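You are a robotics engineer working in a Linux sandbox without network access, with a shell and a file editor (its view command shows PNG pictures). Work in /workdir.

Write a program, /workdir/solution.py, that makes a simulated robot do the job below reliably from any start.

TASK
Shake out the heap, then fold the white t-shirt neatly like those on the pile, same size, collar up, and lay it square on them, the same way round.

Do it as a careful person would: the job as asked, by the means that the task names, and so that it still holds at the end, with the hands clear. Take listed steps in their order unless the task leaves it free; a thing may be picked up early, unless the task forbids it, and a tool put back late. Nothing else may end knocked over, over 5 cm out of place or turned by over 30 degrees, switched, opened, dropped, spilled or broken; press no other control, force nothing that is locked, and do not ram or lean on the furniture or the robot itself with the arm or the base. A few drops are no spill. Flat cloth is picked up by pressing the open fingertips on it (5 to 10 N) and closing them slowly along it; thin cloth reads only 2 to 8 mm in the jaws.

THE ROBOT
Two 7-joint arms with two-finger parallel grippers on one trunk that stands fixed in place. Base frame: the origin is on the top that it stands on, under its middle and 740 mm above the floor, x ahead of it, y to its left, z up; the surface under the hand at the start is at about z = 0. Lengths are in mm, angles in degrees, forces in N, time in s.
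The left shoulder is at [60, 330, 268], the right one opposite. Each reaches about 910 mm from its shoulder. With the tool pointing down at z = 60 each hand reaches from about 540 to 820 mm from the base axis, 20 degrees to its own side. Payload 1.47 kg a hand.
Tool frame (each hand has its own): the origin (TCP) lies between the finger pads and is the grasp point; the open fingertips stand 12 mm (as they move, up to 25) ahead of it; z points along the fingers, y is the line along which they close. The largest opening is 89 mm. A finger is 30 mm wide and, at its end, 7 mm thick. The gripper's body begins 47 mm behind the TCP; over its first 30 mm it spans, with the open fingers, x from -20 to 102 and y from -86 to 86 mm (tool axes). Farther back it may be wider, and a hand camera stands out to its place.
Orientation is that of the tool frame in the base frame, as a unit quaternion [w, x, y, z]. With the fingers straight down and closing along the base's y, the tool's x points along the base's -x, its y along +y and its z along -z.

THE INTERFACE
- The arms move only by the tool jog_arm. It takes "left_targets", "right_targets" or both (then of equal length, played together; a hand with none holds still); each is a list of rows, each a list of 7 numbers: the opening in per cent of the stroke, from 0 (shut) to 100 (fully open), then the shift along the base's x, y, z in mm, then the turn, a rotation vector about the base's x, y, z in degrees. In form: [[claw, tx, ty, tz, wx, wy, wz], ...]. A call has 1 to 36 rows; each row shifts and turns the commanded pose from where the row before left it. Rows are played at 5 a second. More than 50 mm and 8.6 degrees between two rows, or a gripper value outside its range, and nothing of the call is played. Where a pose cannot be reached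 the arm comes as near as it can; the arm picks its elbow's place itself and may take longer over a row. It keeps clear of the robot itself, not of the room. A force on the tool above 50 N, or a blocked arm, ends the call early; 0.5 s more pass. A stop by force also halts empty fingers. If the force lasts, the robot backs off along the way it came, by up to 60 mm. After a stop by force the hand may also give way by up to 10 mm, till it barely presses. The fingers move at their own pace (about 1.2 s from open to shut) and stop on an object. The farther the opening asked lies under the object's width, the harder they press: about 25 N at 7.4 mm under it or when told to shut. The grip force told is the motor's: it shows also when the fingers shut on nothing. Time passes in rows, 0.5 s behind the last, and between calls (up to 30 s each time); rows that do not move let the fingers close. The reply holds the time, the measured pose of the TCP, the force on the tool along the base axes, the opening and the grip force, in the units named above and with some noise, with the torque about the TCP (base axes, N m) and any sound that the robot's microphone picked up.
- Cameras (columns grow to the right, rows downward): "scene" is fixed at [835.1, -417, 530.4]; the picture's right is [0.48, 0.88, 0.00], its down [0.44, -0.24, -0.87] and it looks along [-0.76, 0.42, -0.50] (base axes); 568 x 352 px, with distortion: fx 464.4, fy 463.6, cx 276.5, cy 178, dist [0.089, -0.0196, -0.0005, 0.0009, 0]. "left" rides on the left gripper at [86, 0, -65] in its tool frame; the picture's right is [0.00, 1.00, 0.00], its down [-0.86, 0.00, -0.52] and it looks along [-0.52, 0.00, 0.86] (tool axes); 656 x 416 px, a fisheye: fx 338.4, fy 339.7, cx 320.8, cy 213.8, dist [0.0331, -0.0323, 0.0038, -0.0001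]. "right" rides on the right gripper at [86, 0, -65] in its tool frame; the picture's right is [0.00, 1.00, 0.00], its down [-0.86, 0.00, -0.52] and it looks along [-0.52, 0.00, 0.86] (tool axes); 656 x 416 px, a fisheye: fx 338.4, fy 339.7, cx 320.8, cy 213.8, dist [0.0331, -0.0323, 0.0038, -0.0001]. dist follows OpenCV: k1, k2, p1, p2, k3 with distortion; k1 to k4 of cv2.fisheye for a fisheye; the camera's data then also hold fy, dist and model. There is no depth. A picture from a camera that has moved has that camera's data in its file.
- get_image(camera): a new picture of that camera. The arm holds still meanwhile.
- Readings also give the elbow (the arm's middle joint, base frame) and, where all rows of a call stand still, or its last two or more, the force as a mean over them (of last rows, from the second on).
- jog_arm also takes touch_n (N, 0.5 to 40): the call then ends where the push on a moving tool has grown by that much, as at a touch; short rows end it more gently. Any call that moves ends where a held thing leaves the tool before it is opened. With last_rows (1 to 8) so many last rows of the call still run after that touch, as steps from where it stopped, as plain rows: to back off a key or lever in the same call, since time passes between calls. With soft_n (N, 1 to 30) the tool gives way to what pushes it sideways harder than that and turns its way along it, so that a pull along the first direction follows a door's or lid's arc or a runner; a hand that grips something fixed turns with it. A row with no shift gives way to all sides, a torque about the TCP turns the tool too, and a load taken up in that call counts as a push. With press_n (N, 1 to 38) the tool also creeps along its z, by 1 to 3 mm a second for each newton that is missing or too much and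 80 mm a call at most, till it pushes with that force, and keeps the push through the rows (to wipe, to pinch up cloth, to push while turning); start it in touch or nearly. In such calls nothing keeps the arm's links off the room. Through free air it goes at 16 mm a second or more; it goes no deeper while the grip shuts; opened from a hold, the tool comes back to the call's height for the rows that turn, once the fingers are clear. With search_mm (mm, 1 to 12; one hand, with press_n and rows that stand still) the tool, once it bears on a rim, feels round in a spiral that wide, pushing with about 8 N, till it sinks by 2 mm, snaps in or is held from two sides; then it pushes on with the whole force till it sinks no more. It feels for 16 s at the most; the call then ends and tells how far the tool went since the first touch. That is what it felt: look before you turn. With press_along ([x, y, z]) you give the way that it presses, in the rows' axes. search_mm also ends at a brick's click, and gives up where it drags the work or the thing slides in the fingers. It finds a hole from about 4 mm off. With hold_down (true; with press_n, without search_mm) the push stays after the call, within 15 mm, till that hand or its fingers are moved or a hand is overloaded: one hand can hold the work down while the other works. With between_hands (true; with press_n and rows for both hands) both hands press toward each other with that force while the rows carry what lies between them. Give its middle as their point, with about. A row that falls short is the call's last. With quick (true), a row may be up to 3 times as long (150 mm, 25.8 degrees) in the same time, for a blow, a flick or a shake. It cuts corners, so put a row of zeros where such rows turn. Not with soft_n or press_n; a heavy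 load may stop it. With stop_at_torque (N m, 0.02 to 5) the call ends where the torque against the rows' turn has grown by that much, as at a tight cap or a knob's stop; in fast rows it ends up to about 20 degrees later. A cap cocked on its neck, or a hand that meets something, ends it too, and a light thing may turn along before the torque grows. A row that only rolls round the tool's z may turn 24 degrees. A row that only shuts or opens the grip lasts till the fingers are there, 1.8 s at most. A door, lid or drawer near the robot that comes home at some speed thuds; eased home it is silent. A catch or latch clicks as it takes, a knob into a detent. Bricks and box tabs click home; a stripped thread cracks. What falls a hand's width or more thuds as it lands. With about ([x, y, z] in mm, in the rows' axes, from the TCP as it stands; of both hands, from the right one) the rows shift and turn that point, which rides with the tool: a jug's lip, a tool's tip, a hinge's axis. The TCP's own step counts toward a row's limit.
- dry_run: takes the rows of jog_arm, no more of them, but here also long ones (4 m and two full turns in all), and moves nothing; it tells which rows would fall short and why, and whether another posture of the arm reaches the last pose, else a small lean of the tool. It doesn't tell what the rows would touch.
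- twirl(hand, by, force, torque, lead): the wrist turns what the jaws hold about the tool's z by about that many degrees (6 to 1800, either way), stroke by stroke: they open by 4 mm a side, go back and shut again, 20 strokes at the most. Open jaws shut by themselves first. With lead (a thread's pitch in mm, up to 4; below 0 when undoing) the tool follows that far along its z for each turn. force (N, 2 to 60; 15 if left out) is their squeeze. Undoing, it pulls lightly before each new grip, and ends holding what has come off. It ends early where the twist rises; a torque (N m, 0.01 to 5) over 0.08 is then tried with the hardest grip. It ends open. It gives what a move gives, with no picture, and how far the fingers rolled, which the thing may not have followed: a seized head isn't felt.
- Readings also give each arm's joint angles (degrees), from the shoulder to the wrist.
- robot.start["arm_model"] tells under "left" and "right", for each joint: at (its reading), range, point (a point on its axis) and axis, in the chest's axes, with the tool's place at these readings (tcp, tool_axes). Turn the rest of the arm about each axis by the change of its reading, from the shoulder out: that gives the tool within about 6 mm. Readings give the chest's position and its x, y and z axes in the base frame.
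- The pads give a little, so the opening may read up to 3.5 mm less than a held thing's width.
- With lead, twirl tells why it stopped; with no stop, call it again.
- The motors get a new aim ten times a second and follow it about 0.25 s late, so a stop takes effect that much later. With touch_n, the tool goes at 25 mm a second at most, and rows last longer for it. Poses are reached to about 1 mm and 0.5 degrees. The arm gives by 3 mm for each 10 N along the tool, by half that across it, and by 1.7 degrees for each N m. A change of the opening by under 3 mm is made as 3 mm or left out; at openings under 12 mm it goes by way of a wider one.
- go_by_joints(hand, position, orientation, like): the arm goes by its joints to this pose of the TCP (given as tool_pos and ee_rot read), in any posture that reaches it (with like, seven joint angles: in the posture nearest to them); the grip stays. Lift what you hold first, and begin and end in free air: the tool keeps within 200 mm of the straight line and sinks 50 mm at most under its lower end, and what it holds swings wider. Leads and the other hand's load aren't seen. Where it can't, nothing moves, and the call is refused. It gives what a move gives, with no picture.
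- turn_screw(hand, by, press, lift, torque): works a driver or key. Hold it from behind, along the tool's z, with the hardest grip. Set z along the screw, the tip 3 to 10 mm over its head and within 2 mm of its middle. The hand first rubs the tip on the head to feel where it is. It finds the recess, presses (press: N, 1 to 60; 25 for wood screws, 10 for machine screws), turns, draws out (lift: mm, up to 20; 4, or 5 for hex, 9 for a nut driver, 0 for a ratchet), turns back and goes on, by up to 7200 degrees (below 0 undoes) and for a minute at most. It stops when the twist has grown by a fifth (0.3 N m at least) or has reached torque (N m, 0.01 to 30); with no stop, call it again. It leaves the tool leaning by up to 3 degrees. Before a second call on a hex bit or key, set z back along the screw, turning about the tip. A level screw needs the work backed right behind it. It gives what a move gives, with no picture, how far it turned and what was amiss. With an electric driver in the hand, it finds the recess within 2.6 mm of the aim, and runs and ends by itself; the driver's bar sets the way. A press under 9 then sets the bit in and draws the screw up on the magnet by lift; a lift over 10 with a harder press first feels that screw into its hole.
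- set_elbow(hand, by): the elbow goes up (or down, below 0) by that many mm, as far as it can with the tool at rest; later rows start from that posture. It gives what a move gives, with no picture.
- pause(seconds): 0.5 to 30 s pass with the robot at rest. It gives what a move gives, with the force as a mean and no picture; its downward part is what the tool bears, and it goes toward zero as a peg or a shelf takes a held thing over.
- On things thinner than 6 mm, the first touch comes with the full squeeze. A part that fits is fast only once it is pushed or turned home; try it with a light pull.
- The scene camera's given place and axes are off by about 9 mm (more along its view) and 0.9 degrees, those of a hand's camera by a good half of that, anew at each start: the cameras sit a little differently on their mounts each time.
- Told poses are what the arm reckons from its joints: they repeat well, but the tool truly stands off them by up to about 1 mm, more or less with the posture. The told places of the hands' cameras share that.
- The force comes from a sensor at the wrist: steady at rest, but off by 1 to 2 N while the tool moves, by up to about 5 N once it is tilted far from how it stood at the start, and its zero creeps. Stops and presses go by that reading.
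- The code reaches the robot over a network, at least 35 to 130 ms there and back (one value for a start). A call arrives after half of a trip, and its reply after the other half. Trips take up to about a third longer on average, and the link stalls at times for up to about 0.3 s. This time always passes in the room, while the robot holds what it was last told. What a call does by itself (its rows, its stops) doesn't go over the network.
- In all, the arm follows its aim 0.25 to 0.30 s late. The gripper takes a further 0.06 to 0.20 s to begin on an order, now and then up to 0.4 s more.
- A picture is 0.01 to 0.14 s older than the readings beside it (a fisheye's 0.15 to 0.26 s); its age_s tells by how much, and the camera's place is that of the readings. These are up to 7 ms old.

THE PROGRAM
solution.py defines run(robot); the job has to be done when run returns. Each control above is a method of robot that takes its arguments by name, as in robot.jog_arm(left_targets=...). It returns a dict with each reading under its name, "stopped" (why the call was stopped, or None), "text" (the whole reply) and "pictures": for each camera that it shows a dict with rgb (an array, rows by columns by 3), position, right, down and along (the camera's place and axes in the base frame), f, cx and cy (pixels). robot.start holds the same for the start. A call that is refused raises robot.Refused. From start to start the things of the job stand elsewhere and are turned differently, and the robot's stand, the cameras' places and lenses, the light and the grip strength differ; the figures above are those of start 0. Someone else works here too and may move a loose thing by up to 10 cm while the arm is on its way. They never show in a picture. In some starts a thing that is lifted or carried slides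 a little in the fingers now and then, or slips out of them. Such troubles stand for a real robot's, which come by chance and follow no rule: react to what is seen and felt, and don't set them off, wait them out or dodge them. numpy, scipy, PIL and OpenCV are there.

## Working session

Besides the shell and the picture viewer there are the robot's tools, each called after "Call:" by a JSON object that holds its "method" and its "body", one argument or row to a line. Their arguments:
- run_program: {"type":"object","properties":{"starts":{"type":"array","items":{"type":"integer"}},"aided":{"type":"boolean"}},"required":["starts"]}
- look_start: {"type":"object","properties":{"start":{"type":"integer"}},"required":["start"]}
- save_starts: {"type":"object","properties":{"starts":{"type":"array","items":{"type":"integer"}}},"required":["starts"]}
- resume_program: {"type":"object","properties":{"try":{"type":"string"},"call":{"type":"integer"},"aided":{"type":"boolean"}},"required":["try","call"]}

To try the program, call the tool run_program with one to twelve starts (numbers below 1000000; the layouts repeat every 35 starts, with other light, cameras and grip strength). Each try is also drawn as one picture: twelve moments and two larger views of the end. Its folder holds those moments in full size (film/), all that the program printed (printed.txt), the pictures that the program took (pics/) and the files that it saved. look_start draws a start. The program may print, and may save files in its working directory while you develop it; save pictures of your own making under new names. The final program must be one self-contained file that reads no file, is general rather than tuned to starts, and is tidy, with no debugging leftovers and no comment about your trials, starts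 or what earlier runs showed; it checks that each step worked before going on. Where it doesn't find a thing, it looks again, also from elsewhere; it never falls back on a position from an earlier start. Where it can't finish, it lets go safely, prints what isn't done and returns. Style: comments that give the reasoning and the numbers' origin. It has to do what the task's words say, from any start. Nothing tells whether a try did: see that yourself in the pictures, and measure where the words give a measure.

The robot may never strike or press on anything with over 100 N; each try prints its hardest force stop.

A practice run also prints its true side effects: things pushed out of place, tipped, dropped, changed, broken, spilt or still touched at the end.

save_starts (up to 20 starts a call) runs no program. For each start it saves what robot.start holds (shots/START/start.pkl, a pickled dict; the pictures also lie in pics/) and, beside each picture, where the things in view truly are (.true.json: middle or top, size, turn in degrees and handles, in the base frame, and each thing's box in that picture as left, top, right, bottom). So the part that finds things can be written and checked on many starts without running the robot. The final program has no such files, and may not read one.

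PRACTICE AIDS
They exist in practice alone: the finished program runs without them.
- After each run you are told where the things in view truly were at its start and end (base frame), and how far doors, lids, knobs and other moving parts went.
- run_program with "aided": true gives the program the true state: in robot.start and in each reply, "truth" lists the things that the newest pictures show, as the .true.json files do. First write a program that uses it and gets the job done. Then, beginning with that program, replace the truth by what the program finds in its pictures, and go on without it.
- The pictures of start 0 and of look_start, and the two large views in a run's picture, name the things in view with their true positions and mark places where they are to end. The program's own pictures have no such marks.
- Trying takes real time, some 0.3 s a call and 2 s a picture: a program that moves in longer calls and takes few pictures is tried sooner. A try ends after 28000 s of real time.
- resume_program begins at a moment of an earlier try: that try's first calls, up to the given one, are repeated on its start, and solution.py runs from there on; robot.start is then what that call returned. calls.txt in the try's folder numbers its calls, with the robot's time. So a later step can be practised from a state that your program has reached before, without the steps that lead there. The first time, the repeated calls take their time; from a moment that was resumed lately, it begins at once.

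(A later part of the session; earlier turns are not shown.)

```bash
cd /workdir; wc -l src/*; cat dev/mk.sh; cat dev/var.py
```

```text
    53 src/10_base.py
   147 src/20_vision.py
   216 src/30_room.py
   201 src/35_cloth.py
   214 src/40_model.py
   481 src/45_plans.py
   156 src/50_arms.py
   472 src/70_job.py
    23 src/80_run.py
  1963 total
#!/bin/sh
cd /workdir; cat src/*.py dev/logp.py "$@" > solution.py; python3 -m py_compile solution.py
PATIENCE=330
```

```bash
cd /workdir; cat src/10_base.py src/20*.py
```

```text
from collections import namedtuple
from contextlib import suppress
from functools import cache
from heapq import heappop, heappush
from itertools import accumulate, islice, product, takewhile

import cv2
import numpy as np
from scipy import ndimage as ndi
from scipy.optimize import least_squares
from scipy.spatial.transform import Rotation

HANDS = ("left", "right")
OTHER = {"left": "right", "right": "left"}


class Trouble(Exception):
    """A step did not work; the shirt may be in any state and has to be looked at again."""


class Missed(Trouble):
    """A pinch took nothing, so the shirt still lies as it did."""


class Slipped(Trouble):
    """Cloth left the jaws."""


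class GiveUp(Exception):
    """The job cannot be finished."""


def way(angle):
    """Unit vector on the table for an angle in degrees."""
    a = np.radians(angle)
    return np.stack([np.cos(a), np.sin(a)], -1)


def angle_of(v):
    v = np.asarray(v)
    return np.degrees(np.arctan2(v[..., 1], v[..., 0]))


def wrap(angle, period=360):
    return (angle + period / 2) % period - period / 2


def norm(v):
    return np.linalg.norm(v, axis=-1)


def unit(v):
    return v / (norm(v)[..., None] + 1e-9)


# ---------------------------------------------------------------- pictures, as maps of the table
CELL = 2.0          # mm; about one pixel of a hand camera from the viewing height
GRID = np.stack(np.meshgrid(np.arange(-320, 1000, CELL), np.arange(-900, 900, CELL), indexing="ij"), -1)
# The table right in front of the robot, where its colour is sampled.
MIDDLE = (np.abs(GRID[..., 0] - 330) < 220) & (np.abs(GRID[..., 1]) < 380)


def sample(layer, points):
    """A map's values at points on the table."""
    at = (np.asarray(points, float) - GRID[0, 0]) / CELL
    values = ndi.map_coordinates(layer, at.reshape(-1, 2).T, output=float, order=1, mode="nearest")
    return values.reshape(at.shape[:-1])


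def painted(polygon):
    """The map that is true inside a polygon."""
    layer = np.zeros(GRID.shape[:2], np.uint8)
    corners = (np.asarray(polygon) - GRID[0, 0])[:, ::-1] / CELL
    return cv2.fillPoly(layer, [np.round(16 * corners).astype(np.int32)], 1, shift=4) > 0


def depth_in(mask):
    """Signed distance (mm) from a mask's edge, positive inside."""
    inside, outside = (cv2.distanceTransform(m.astype(np.uint8), cv2.DIST_L2, 5) for m in (mask, ~mask))
    return CELL * (inside - outside - 0.5 * np.sign(inside - outside))


def opened(mask, radius):
    """The mask without what is narrower than a disc of this radius (mm)."""
    size = 2 * int(radius / CELL) + 1
    disc = cv2.getStructuringElement(cv2.MORPH_ELLIPSE, (size, size))
    return cv2.morphologyEx(mask.astype(np.uint8), cv2.MORPH_OPEN, disc) > 0


def patches(mask, least=0.0):
    """The connected parts of at least this area (mm²), the largest first."""
    count, labels, stats, _ = cv2.connectedComponentsWithStats(mask.astype(np.uint8))
    areas = stats[1:, cv2.CC_STAT_AREA] * CELL ** 2
    return [labels == k + 1 for k in np.argsort(-areas) if areas[k] >= least]


def outline(mask):
    """Points along the outer edge of a mask."""
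    edges = cv2.findContours(mask.astype(np.uint8), cv2.RETR_EXTERNAL, cv2.CHAIN_APPROX_NONE)[0]
    return max(edges, key=len)[:, 0, ::-1] * CELL + GRID[0, 0]


def hull(points):
    return cv2.convexHull(np.asarray(points, np.float32))[:, 0].astype(float)


class Frame:
    """Axes on the table: v runs along `angle`, u to the left of it."""

    def __init__(self, origin, angle):
        self.origin, self.angle = np.asarray(origin, float), float(angle)
        self.along, self.side = way(angle), way(angle + 90)

    def at(self, u, v):
        u, v = np.broadcast_arrays(u, v)
        return self.origin + u[..., None] * self.side + v[..., None] * self.along

    def of(self, points):
        offset = np.asarray(points) - self.origin
        return offset @ self.side, offset @ self.along


class Shot:
    """A hand camera's picture. `mount` corrects the camera's told place (mm) and axes (degrees)."""

    def __init__(self, picture, poses, hand, mount):
        self.picture, self.poses, self.hand = picture, poses, hand
        self.told_axes = np.array([picture["right"], picture["down"], picture["along"]], float)
        self.place, self.axes = self.camera(mount)
        self.clear = self.unhidden(poses)

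    def camera(self, mount):
        turn = Rotation.from_rotvec(mount[3:], degrees=True).as_matrix()
        return self.picture["position"] + mount[:3] @ self.told_axes, turn @ self.told_axes

    def remounted(self, mount):
        return Shot(self.picture, self.poses, self.hand, mount)

    def pixels(self, points):
        """OpenCV's fisheye model."""
        p, k = self.picture, self.picture["dist"]
        local = (points - self.place) @ self.axes.T
        off_axis = norm(local[..., :2]) + 1e-9
        t = np.minimum(np.arctan2(off_axis, local[..., 2]), 1.3)
        bent = t * np.polyval([k[3], k[2], k[1], k[0], 1], t * t)
        return local[..., :2] * (bent / off_axis)[..., None] * [p["f"], p["fy"]] + [p["cx"], p["cy"]]

    def unhidden(self, poses):
        """The pixels that show neither the lens's rim nor the robot, which is as white as the shirt."""
        p = self.picture
        rows, columns = np.indices(p["rgb"].shape[:2])
        clear = (np.hypot(columns - p["cx"], rows - p["cy"]) < p["f"]).astype(np.uint8)
        balls = [([0, 0, z], MAST_RADIUS) for z in range(0, 400, 30)]
        for hand in HANDS:
            balls += [([*SHOULDER[hand][:2], z], 64 + z / 10) for z in range(0, 300, 30)]
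            pose = poses[hand][None]
            arm = list(zip(arm_balls(hand, pose, *elbow_up(hand, pose)[:2])[0], BALL_RADII + 6))
            balls += arm[:5] if hand == self.hand else arm
        tool = rotation(poses[self.hand])
        balls += [(tcp_at(poses[self.hand]) + tool.apply([0, side * (50 + 0.1 * back), 4 - back]), 17)
                  for side in (-1, 1) for back in range(0, 50, 8)]      # the open fingers
        for centre, radius in balls:
            centre = np.asarray(centre, float)
            if unit(centre - self.place) @ self.axes[2] > 0.3:
                size = p["f"] * np.arcsin(min(1, radius / norm(centre - self.place)))
                cv2.circle(clear, self.pixels(centre).astype(int).tolist(), int(1.1 * size), 0, -1)
        return clear

    def from_above(self, height):
        """Log colour of the plane at this height, and where that plane is in view."""
        points = np.concatenate([GRID, np.full(GRID.shape[:2] + (1,), height)], -1)
        at = self.pixels(points).astype(np.float32)
        colour = cv2.remap(self.picture["rgb"], at, None, cv2.INTER_CUBIC).astype(np.float32)
        seen = cv2.remap(self.clear, at, None, cv2.INTER_NEAREST) > 0
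        return np.log(cv2.GaussianBlur(colour, (0, 0), 0.7) + 4), seen


class Map:
    """A shot seen from above, its colours taken relative to the bare table's.

    That cancels exposure, colour cast and the fall of the light, which differ between cameras."""

    def __init__(self, shot, height, table=MIDDLE):
        self.shot, self.height = shot, height
        colour, self.seen = shot.from_above(height)
        x, y = (GRID[..., 0] - 350) / 400, GRID[..., 1] / 500
        terms = np.stack([np.ones_like(x), x, y, x * x, x * y, y * y], -1)
        used = (table & self.seen)[::4, ::4]
        known, values = terms[::4, ::4][used], colour[::4, ::4][used]
        # The table is darker than the shirts, so the fit starts from the darker samples.
        level, tint = values.mean(1), values[:, 0] - values[:, 2]
        low, high = np.percentile(level, [8, 45])
        bare = (level > low) & (level < high) & (np.abs(tint - np.median(tint)) < 0.1)
        for tolerance, order in ((0.2, 1), (0.15, 3), (0.12, 3), (0.1, 6), (0.09, 6), (0.08, 6)):
            fit = np.linalg.lstsq(known[bare, :order], values[bare], rcond=None)[0]
            bare = (np.abs(values - known[:, :order] @ fit) < tolerance).all(1)
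        relative = colour - terms @ fit
        self.light = relative.min(-1)                       # table 0, grey shirt 0.3, white shirt 0.6
        self.warmth = relative[..., 0] - relative[..., 2]   # print -0.6, basket -0.45, wall 0.2, floor 0.43
        self.blue = self.seen & (self.warmth < -0.3)
```

```bash
cd /workdir; cat src/30_room.py src/35_cloth.py
```

```text
# ---------------------------------------------------------------- the table and what stands on it
PILE_TOP = 40.0     # two folded shirts; the cameras' fit and a touch before laying refine it


def table_outline(shots):
    """The table is the even, colourless ground; wall and floor are both warmer in tint."""
    found = np.zeros_like(MIDDLE)
    for shot in shots:
        table = MIDDLE
        for _ in range(2):      # the second pass takes the table's colour from all of it
            view = Map(shot, 0, table)
            even = np.abs(cv2.GaussianBlur(view.warmth, (0, 0), 2)) < 0.085
            parts = patches(opened(view.seen & even & (np.abs(view.light) < 0.3), 14))
            if not parts:
                raise Trouble("the table is not to be seen")
            table = max(parts, key=lambda part: (part & MIDDLE).sum())
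        found |= table
    return cv2.approxPolyDP(hull(GRID[found]).astype(np.float32), 8, True)[:, 0].astype(float)


class Pile:
    """The top shirt of the pile: its frame lies at its middle, with v toward the collar."""

    def __init__(self, frame, width, length, ink, light):
        self.frame, self.width, self.length, self.ink, self.light = frame, width, length, ink, light
        self.hand = min(HANDS, key=lambda hand: norm(frame.origin - SHOULDER[hand][:2]))

    def corners(self, margin=0.0):
        return self.frame.at(np.array([-1, 1, 1, -1]) * (self.width / 2 + margin),
                             np.array([-1, -1, 1, 1]) * (self.length / 2 + margin))


def print_dots(shot, near):
    """Middles of the dots of the pile's print, which is expected about `near`."""
    colour, seen = shot.from_above(PILE_TOP)
    area = norm(GRID - near) < 85
    if seen[area].mean() < 0.6:
        return np.zeros((0, 2))
    blueness = colour[..., 2] - colour[..., 0]
    blueness -= np.median(blueness[area & seen])
    dots = []
    for dot in patches((blueness > 0.22) & area & seen, 30):
        wider = ndi.binary_dilation(dot, iterations=2)
        if (area & seen)[wider].all():          # a dot that is cut off has no true middle
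            weight = np.maximum(blueness - 0.1, 0) * wider
            dots.append(np.tensordot(weight, GRID, 2) / weight.sum())
    return np.reshape(dots, (-1, 2))


def find_pile(view, table):
    """An evenly grey rectangle with a blue print; the print lies toward the folded end."""
    inked = ndi.binary_dilation(view.blue, iterations=3)
    for dot in patches(view.blue & table, 200):
        if dot.sum() * CELL ** 2 > 2500:        # that is the basket
            continue
        around = (norm(GRID - GRID[dot].mean(0)) < 60) & view.seen & ~inked
        if around.sum() < 1000:
            continue
        low, level, high = np.percentile(view.light[around], [20, 50, 80])
        if level < 0.12 or high - low > 0.15:   # bare table, or the folds of the heap
            continue
        cloth = view.seen & (view.light > level / 2) & (view.light < level + 0.2)
        cloth = ndi.binary_closing(cloth | (inked & (norm(GRID - GRID[dot].mean(0)) < 70)), iterations=3)
        for top in patches(opened(ndi.binary_fill_holes(cloth), 14), 30000):
            _, sides, turn = cv2.minAreaRect(outline(top).astype(np.float32))
            if not (top & dot).any() or top.sum() * CELL ** 2 < 0.85 * sides[0] * sides[1]:
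                continue
            middle, ink = GRID[top].mean(0), GRID[top & view.blue].mean(0)
            to_collar = angle_of(middle - ink)
            frame, width, length = squared(top, Frame(middle, to_collar + wrap(turn - to_collar, 90)))
            if max(width, length) < 330:
                return Pile(frame, width, length, ink, level)
    return None


def pile_under(view, white, pile):
    """The pile's frame where the white shirt covers most of it: the nearest to the known one
    that takes in all the grey that shows, and nothing of the table."""
    near = view.seen & (depth_in(white) < -6) & (norm(GRID - pile.frame.origin) < 300)
    grey = GRID[opened(near & (np.abs(view.light - pile.light) < 0.09) & (view.warmth < 0.12), 6)]
    bare = GRID[opened(near & (np.abs(view.light) < pile.light / 3), 6)]

    def moved(values):
        return Frame(pile.frame.origin + values[:2], pile.frame.angle + values[2])

    def misfit(values):
        out = [np.maximum(np.abs(u) - pile.width / 2, np.abs(v) - pile.length / 2)
               for u, v in map(moved(values).of, (grey, bare))]
        return np.concatenate([np.maximum(out[0] - 3, 0), np.maximum(-out[1] - 3, 0), values * [1, 1, 3]])

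    # Shadows and the pile's sides blur its edge by up to 12 mm; only a wide strip beyond that counts.
    say('  under', int((misfit(np.zeros(3)) > 9).sum() * CELL ** 2))
    if (misfit(np.zeros(3)) > 9).sum() * CELL ** 2 < 1200:
        return pile.frame
    return moved(least_squares(misfit, np.zeros(3), loss="soft_l1", f_scale=5).x)


def extent(mask, frame, stations, across=True):
    """Where the mask begins and ends, along u at these v (or along v at these u)."""
    run = np.arange(-600, 600.0)
    grid = (run[None], np.asarray(stations, float)[:, None])
    inside = sample(mask, frame.at(*(grid if across else grid[::-1]))) > 0.5
    met = np.where(inside.any(1), 0, np.nan)
    return met + run[inside.argmax(1)], met + run[::-1][inside[:, ::-1].argmax(1)]


def squared(mask, frame, reach=70):
    """Centres a frame on a roughly rectangular mask and turns it to its long sides."""
    stations = np.arange(-reach, reach + 1, 5.0)
    for _ in range(2):
        middle = np.mean(extent(mask, frame, stations), 0)
        met = np.isfinite(middle)
        slope, shift = np.polyfit(stations[met], middle[met], 1)
        start, end = (np.nanmedian(k) for k in extent(mask, frame, stations, across=False))
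        frame = Frame(frame.at(shift, (start + end) / 2), frame.angle + np.degrees(np.arctan(slope)))
    left, right = extent(mask, frame, stations)
    return frame, np.nanmedian(right - left), end - start


def camera_mount(sightings):
    """Fits a hand camera's true place to its sightings of the print's dots, [(shot, dots)].

    The told place is off by some 5 mm and 0.5 degrees, which makes 12 mm on the table. With
    the true one, the dots come out at the same points from wherever they are seen. Gives None
    if they don't, as when the pile was moved meanwhile."""
    first = sightings[0][1]
    start = np.column_stack([first, np.full(len(first), PILE_TOP)])
    rays = []
    for shot, dots in sightings:
        shifted = dots - dots.mean(0) + first.mean(0)
        matched = dots[norm(first[:, None] - shifted).argmin(1)]
        rays.append(unit((np.column_stack([matched, start[:, 2]]) - shot.place) @ shot.axes.T))

    def misfit(values):
        mount, rise, shifts = values[:6], values[6], values[7:].reshape(-1, 2)
        points = start + np.column_stack([shifts, np.full(len(start), rise)])
        errors = [mount / [4, 4, 9, 0.5, 0.5, 0.5], [rise / 10]]
        for (shot, _), ray in zip(sightings, rays):
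            place, axes = shot.camera(mount)
            errors.append((unit((points - place) @ axes.T) - ray).ravel() / 0.002)  # 0.7 pixels
        return np.concatenate(errors)

    fit = least_squares(misfit, np.zeros(7 + first.size))
    FITS.append(fit)
    return fit.x[:6] if np.abs(fit.fun[7:]).max() < 4 else None


FITS = []


class Room:
    """The table, the walls at its edges, the basket and the pile."""

    def __init__(self, shots):
        corners = table_outline(shots)
        self.table = painted(corners)
        self.on_table = depth_in(self.table)
        views = [Map(shot, 0, self.table) for shot in shots]
        self.walls = [wall for a, b in zip(corners, np.roll(corners, -1, 0))
                      for wall in self.wall_at(a, b, corners.mean(0), views)]
        # Nothing is known of the room behind the table, so that is shunned like a wall.
        self.walls.append((way(180), max(-corners[:, 0].min(), 115)))       # 115: the robot's own feet
        # The basket's rim is displaced outward in these maps, so its patch covers all of it.
        basket = np.zeros_like(self.table)
        for view in views:
            for patch in patches(opened(view.blue & (self.on_table > -40), 10), 5000):
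                basket |= painted(hull(GRID[patch]))
        self.off_basket = -depth_in(basket) if basket.any() else np.full(basket.shape, 999.0)
        self.off_pile = np.full(basket.shape, 999.0)
        self.pile = self.off_tall = self.free = self.airy = self.workable = None
        self.places = self.stations = self.landings = None      # see Job.plan_ahead
        self.shunned = []       # poses at which a move or a pinch has failed

    @staticmethod
    def wall_at(a, b, middle, views):
        """A wall at a long edge of the table shows as a light, slightly warm strip beyond it.

        The floor is much warmer (0.38 and up), and what lies below the table is darker."""
        outward = way(angle_of(b - a) + 90)
        outward *= np.sign((a - middle) @ outward)
        if norm(b - a) < 250 or max(SHOULDER[hand][:2] @ outward for hand in HANDS) > a @ outward - 160:
            return []           # the arms could not work with a wall that near
        beyond = np.linspace(a, b, 40)[:, None] + np.arange(20, 90, 10)[:, None] * outward
        seen, warmth, light = np.array([[sample(layer, beyond) for layer in (view.seen, view.warmth, view.light)]
                                        for view in views]).swapaxes(0, 1)
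        shown = (seen > 0.5) & (warmth > 0.1)       # not so where the arms or the basket hide the edge
        if shown.any(0).mean() < 0.35 or np.median(warmth[shown]) > 0.34 or np.median(light[shown]) < -0.08:
            return []
        return [(outward, a @ outward - 10)]        # switches stand out from it

    def set_pile(self, pile):
        """Notes the pile, and with it how much room there is (mm) at each point of the table."""
        self.pile = pile
        self.off_pile = -depth_in(painted(pile.corners(8)))
        reach = [norm(GRID - SHOULDER[hand][:2]) for hand in HANDS]
        self.off_tall = np.minimum.reduce([reach[0] - 65, reach[1] - 65, norm(GRID) - MAST_RADIUS,
                                           self.gap(GRID, 0 * reach[0])])
        # Where cloth may lie: a little of it may reach past an open edge.
        self.free = np.minimum.reduce([self.on_table + 45, self.off_pile, self.off_tall])
        # Where it may hang: over the table, in case it slips out.
        self.airy = np.minimum(self.on_table + 30, self.off_tall)
        # Where it can be pinched: an upright hand needs 70 mm round it, 100 mm next to a
        # shoulder, and reaches 715 mm.
        nearer = np.minimum(*reach)
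        self.workable = np.minimum.reduce([self.on_table - 5, self.off_pile - 15, self.off_tall - 70,
                                           nearer - 165, 715 - nearer, GRID[..., 0] - 60])

    def gap(self, flat, height):
        """Distance of points from the walls and the basket (100 mm high)."""
        basket = np.hypot(np.maximum(sample(self.off_basket, flat), 0), np.maximum(height - 100, 0))
        return np.minimum.reduce([basket] + [offset - flat @ outward for outward, offset in self.walls])

    def over_pile(self, flat, height):
        return np.hypot(np.maximum(sample(self.off_pile, flat), 0), np.maximum(height - PILE_TOP, 0))


# ---------------------------------------------------------------- the white shirt
# One half of the spread shirt, u across it and v from the hem toward the collar, as measured
# in pictures: hem corner, armpit, the two ends of the cuff, shoulder, neck.
HALF_SHIRT = np.array([[176, 0], [176, 280], [215, 295], [215, 385], [150, 437], [55, 478]], float)
SHIRT = np.vstack([HALF_SHIRT, HALF_SHIRT[::-1] * [-1, 1]])
HALF_BODY, SHIRT_LENGTH = 176.0, 478.0


class Cloth:
    """The white shirt's outline, as it lies on the table."""

    def __init__(self, view, room, stacked=False):
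        self.view, self.room = view, room
        # The pile's top is seen beyond its foot; there, only what is whiter than it counts.
        pile = room.pile.corners(8)
        on_pile = painted(hull([*pile, *self.projected(pile, PILE_TOP, view.height)]))
        allowed = view.seen & (room.on_table > -30) & (room.off_tall > 0)
        bright = view.light > np.where(on_pile | stacked, room.pile.light + 0.14, 0.22)
        white = opened(allowed & bright & (view.warmth < 0.25), 3)
        blue = view.blue & allowed & (stacked | ~on_pile)
        parts = patches(ndi.binary_closing(white | blue, iterations=3), 6000)
        if not parts:
            raise Trouble("the white shirt is not to be seen")
        self.mask = ndi.binary_fill_holes(parts[0])
        self.points, self.edge = GRID[self.mask], outline(self.mask)
        self.middle, self.depth = self.points.mean(0), depth_in(self.mask)
        self.ink = GRID[blue & (self.depth > 2)]
        self.whole = view.seen[(self.depth < 0) & (self.depth > -6)].mean() > 0.97

    def projected(self, points, height, onto):
        """Where the camera's rays through points at one height meet another height."""
        camera = self.view.shot.place
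        return camera[:2] + (points - camera[:2]) * (camera[2] - onto) / (camera[2] - height)

    def outward(self, point):
        """The direction in which the outline points at one of its points."""
        return angle_of(point - self.points[norm(self.points - point) < 55].mean(0))

    def farthest(self, direction):
        """The outline's outermost point in a direction; of a blunt end, its middle."""
        reach = self.edge @ way(direction)
        close = self.edge[(reach > reach.max() - 4) & (norm(self.edge - self.edge[reach.argmax()]) < 50)]
        return self.edge[norm(self.edge - close.mean(0)).argmin()]

    def tips(self):
        """The parts that stick out, the most pointed and farthest out first."""
        found = []
        for point in (self.farthest(direction) for direction in range(0, 360, 15)):
            filled = (norm(self.points - point) < 55).sum() * CELL ** 2 / (np.pi * 55 ** 2)
            # On the side turned from the camera, a heap's top is seen beyond its foot.
            averted = max(0, (point - self.view.shot.place[:2]) @ way(self.outward(point)))
            found.append((norm(point - self.middle) - 200 * filled - 0.1 * averted, point))
        tips = []
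        for _, point in sorted(found, key=lambda item: -item[0]):
            if all(norm(point - other) > 45 for other in tips):
                tips.append(point)
        return tips

    def spot(self, tip, inset=14.0):
        """Where and along which direction to pinch a tip."""
        direction = self.outward(tip)
        point, ground = tip - inset * way(direction), 0.0
        raised_point = self.projected(point, self.view.height, PILE_TOP + 10)
        if sample(self.room.off_pile, raised_point) < 0:
            point, ground = raised_point, PILE_TOP + 10
        return Spot(point, direction, ground, (0, -30, 30, 90))

    def spots_on_pile(self):
        """Lying on the pile, the shirt is taken from above; fingers at its edge would push the pile."""
        pile = self.room.pile.frame
        return [Spot(point, pile.angle + 90, PILE_TOP + 20, (0, -30, 30, 90)) for point in pile.at([0, 0], [60, 0])
                if sample(self.depth, self.projected(point, PILE_TOP + 20, self.view.height)) > 35]

    def side(self, frame, side, stations):
        """How far the outline lies to one side (1 or -1) of a frame's v axis, at these v."""
        return side * extent(self.mask, frame, stations)[(side + 1) // 2]

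    def ends(self, frame, stations):
        """The v at which the outline begins and ends, at these u."""
        return extent(self.mask, frame, stations, across=False)

    def along_sides(self, shirt, sides, last):
        """The frame, turned and shifted to the mean line of these sides from the hem up to
        v = `last`; and how far they stray from that line, as rows of u."""
        stations = np.arange(25, last, 15.0)
        for _ in range(3):
            edges = np.array([side * self.side(shirt, side, stations) for side in sides])
            met = np.isfinite(edges).all(0)
            if met.sum() < 8:
                raise Trouble("the shirt is not where it was left")
            slope, shift = np.polyfit(stations[met], edges.mean(0)[met], 1)
            start = np.nanmedian(self.ends(shirt, shift - 100 * np.mean(sides) + np.arange(-60, 61, 10))[0])
            shirt = Frame(shirt.at(shift + slope * start, start), shirt.angle + np.degrees(np.arctan(slope)))
        return shirt, edges

    def neck(self, shirt):
        """The point midway between the collar's tips, which stand out from the shoulders."""
        u, v = shirt.of(self.edge)
        tips = [np.argmax(np.where(np.abs(side * u - 55) < 42, v + 0.2 * side * u, -np.inf)) for side in (1, -1)]
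        return self.edge[tips].mean(0)

    def lies_flat(self, shirt):
        """Whether hem, sides and neck lie where a spread shirt has them, and the shoulders as
        far out as they will show; sleeves may lie as they like, since they are folded in."""
        longer = shirt.of(self.neck(shirt))[1] - SHIRT_LENGTH
        half = np.vstack([np.linspace(*pair, 8) for pair in (
            ([10, 0], [160, 0]), ([HALF_BODY, 15], [HALF_BODY, 255]), ([110, 454 + longer], [55, 478 + longer]))])
        off = np.abs(sample(self.depth, shirt.at(half[:, 0] * [[1], [-1]], half[:, 1])))
        say('   flat?', float(np.percentile(off, 90)), float(off.max()), float(longer))
        return np.percentile(off, 90) < 13 and off.max() < 20 and -10 < longer < 22

    def hem_spots(self, shirt):
        """The hem's corners, to be pinched across the hem, just inside both edges."""
        spots = []
        for side in (1, -1):
            near = self.edge[norm(self.edge - shirt.at(side * HALF_BODY, 0)) < 90]
            u, v = shirt.of(near[np.argmax(near @ (side * shirt.side - shirt.along))])
            u = side * (np.fmin(self.side(shirt, side, [v + 25])[0], abs(u) + 10) - 17)
            spots.append(Spot(shirt.at(u, np.fmax(self.ends(shirt, [u - 8 * side])[0][0], v - 10) + 1), shirt.angle))
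        return spots


def find_hem(cloth, laid):
    """The end of the cloth that looks most like the hem: a straight edge and two square sides.

    Gives its frame (origin at the hem's middle, v into the shirt) and the share of those
    three edges that the outline follows. After a laying, it lies across that laying's frame."""
    across, up = np.linspace(-0.9, 0.9, 21), np.arange(15, 211, 15.0)

    def edges(half):
        return np.concatenate([across * half, 0 * up + half, 0 * up - half]), np.concatenate([0 * across, up, up])

    def misfit(values):
        return sample(cloth.depth, Frame(values[:2], values[2]).at(*edges(values[3])))

    guesses = []
    shifts = np.stack(np.meshgrid(np.arange(-96, 97, 12.0), np.arange(-6, 80, 12.0)), -1).reshape(-1, 2)
    for angle in (a for a in range(0, 360, 5) if not laid or abs(wrap(a - laid.angle, 180)) < 36):
        frame = Frame(cloth.middle, angle)
        origins = frame.at(shifts[:, 0], frame.of(cloth.edge)[1].min() + shifts[:, 1])
        off = sample(cloth.depth, origins[:, None] + Frame([0, 0], angle).at(*edges(HALF_BODY - 5)))
        cost = np.minimum(np.abs(off), 30).mean(1)
        guesses.append((cost.min(), angle, origins[cost.argmin()]))
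    found = []
    for _, angle, origin in sorted(guesses, key=lambda guess: guess[0]):
        if len(found) < 4 and all(abs(wrap(angle - other.angle)) > 40 for other, _ in found):
            # Soft pleats make the body narrower, by up to 30 mm; it is never much wider.
            fit = least_squares(misfit, [*origin, angle, HALF_BODY - 5], loss="cauchy", f_scale=6,
                                bounds=([-np.inf] * 3 + [HALF_BODY - 15], [np.inf] * 3 + [HALF_BODY + 4])).x
            found.append((Frame(fit[:2], fit[2]), np.mean(np.exp(-(misfit(fit) / 14) ** 2))))
    return max(found, key=lambda hem: hem[1])


class Folded:
    """The measures of the folded shirt, whose collar is expected to point about along `angle`.

    Its frame lies at its middle, with v toward the collar."""

    def __init__(self, cloth, angle):
        angle += wrap(cv2.minAreaRect(cloth.edge.astype(np.float32))[2] - angle, 90)
        self.cloth = cloth
        self.frame, self.width, self.length = squared(cloth.mask, Frame(cloth.middle, angle))
        self.ends = cloth.ends(self.frame, np.array([1, -1]) * (self.width / 2 - 30))[1]
        if np.isnan(self.ends).any():
            raise Trouble("the shirt has lost its shape")
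        u, v = self.frame.of(cloth.edge)
        self.reach = self.length / 2 + v.max()
        self.sticking_out = max(np.abs(u).max() - self.width / 2, np.abs(v).max() - self.length / 2)
        self.filled = len(cloth.points) * CELL ** 2 / (np.ptp(u) * np.ptp(v))
        say('  folded', self.frame.origin, self.frame.angle, self.width, self.length, 'ends', self.ends, 'out', self.sticking_out, 'fill', self.filled, 'ink', len(cloth.ink), np.array(self.frame.of(cloth.ink.mean(0))) if len(cloth.ink) else '', 'widths', np.diff(extent(cloth.mask, self.frame, np.arange(-100, 101, 25)), axis=0))

    def find_holds(self, deeper):
        """Where the fingers go at the open end's corners: from beyond the outline to well within
        both shoulders and hem. The shoulders end 128 mm from the print's middle. The hem may lie
        hidden; by way of the fold, it ends 312 mm from there."""
        ink, outer = self.frame.of(self.cloth.ink.mean(0))[1], self.ends + 9
        middle = np.minimum(np.minimum(outer - 29, (outer + ink + 128 - 30) / 2), 312 - ink - self.length - 14) - deeper
        self.gape = np.clip(2 * (outer - middle).max(), 58, 82)
        self.holds = middle - self.gape / 2

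    def faults(self, pile, slack=0):
        """What keeps it from being folded neatly, like the pile's shirts.

        Those bulge some 15 mm beyond the size that their edges give, so the sizes that are
        within 25 mm of both lie mostly above that."""
        if len(self.cloth.ink) < 100:
            raise Trouble("the front of the shirt is not on top")
        checks = {"its size is off": max(abs(self.width - pile.width - 6), abs(self.length - pile.length - 6)) < 20 + slack,
                  "something sticks out": self.sticking_out < 17,
                  "it is not square": self.filled > 0.82,
                  "its front is not in the middle": abs(self.frame.of(self.cloth.ink.mean(0))[0]) < 25}
        return [fault for fault, fine in checks.items() if not fine]

    def off_edges(self, pile):
        """How far it is from the pile's four edges, at the worst."""
        u, v = pile.frame.of(self.cloth.edge)
        off = np.array([u.max(), -u.min(), v.max(), -v.min()]) - np.repeat([pile.width + 12, pile.length + 18], 2) / 2
        say('  off', off, 'turn', wrap(self.frame.angle - pile.frame.angle), np.array(pile.frame.of(self.frame.origin)))
        return np.abs(off).max()
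```

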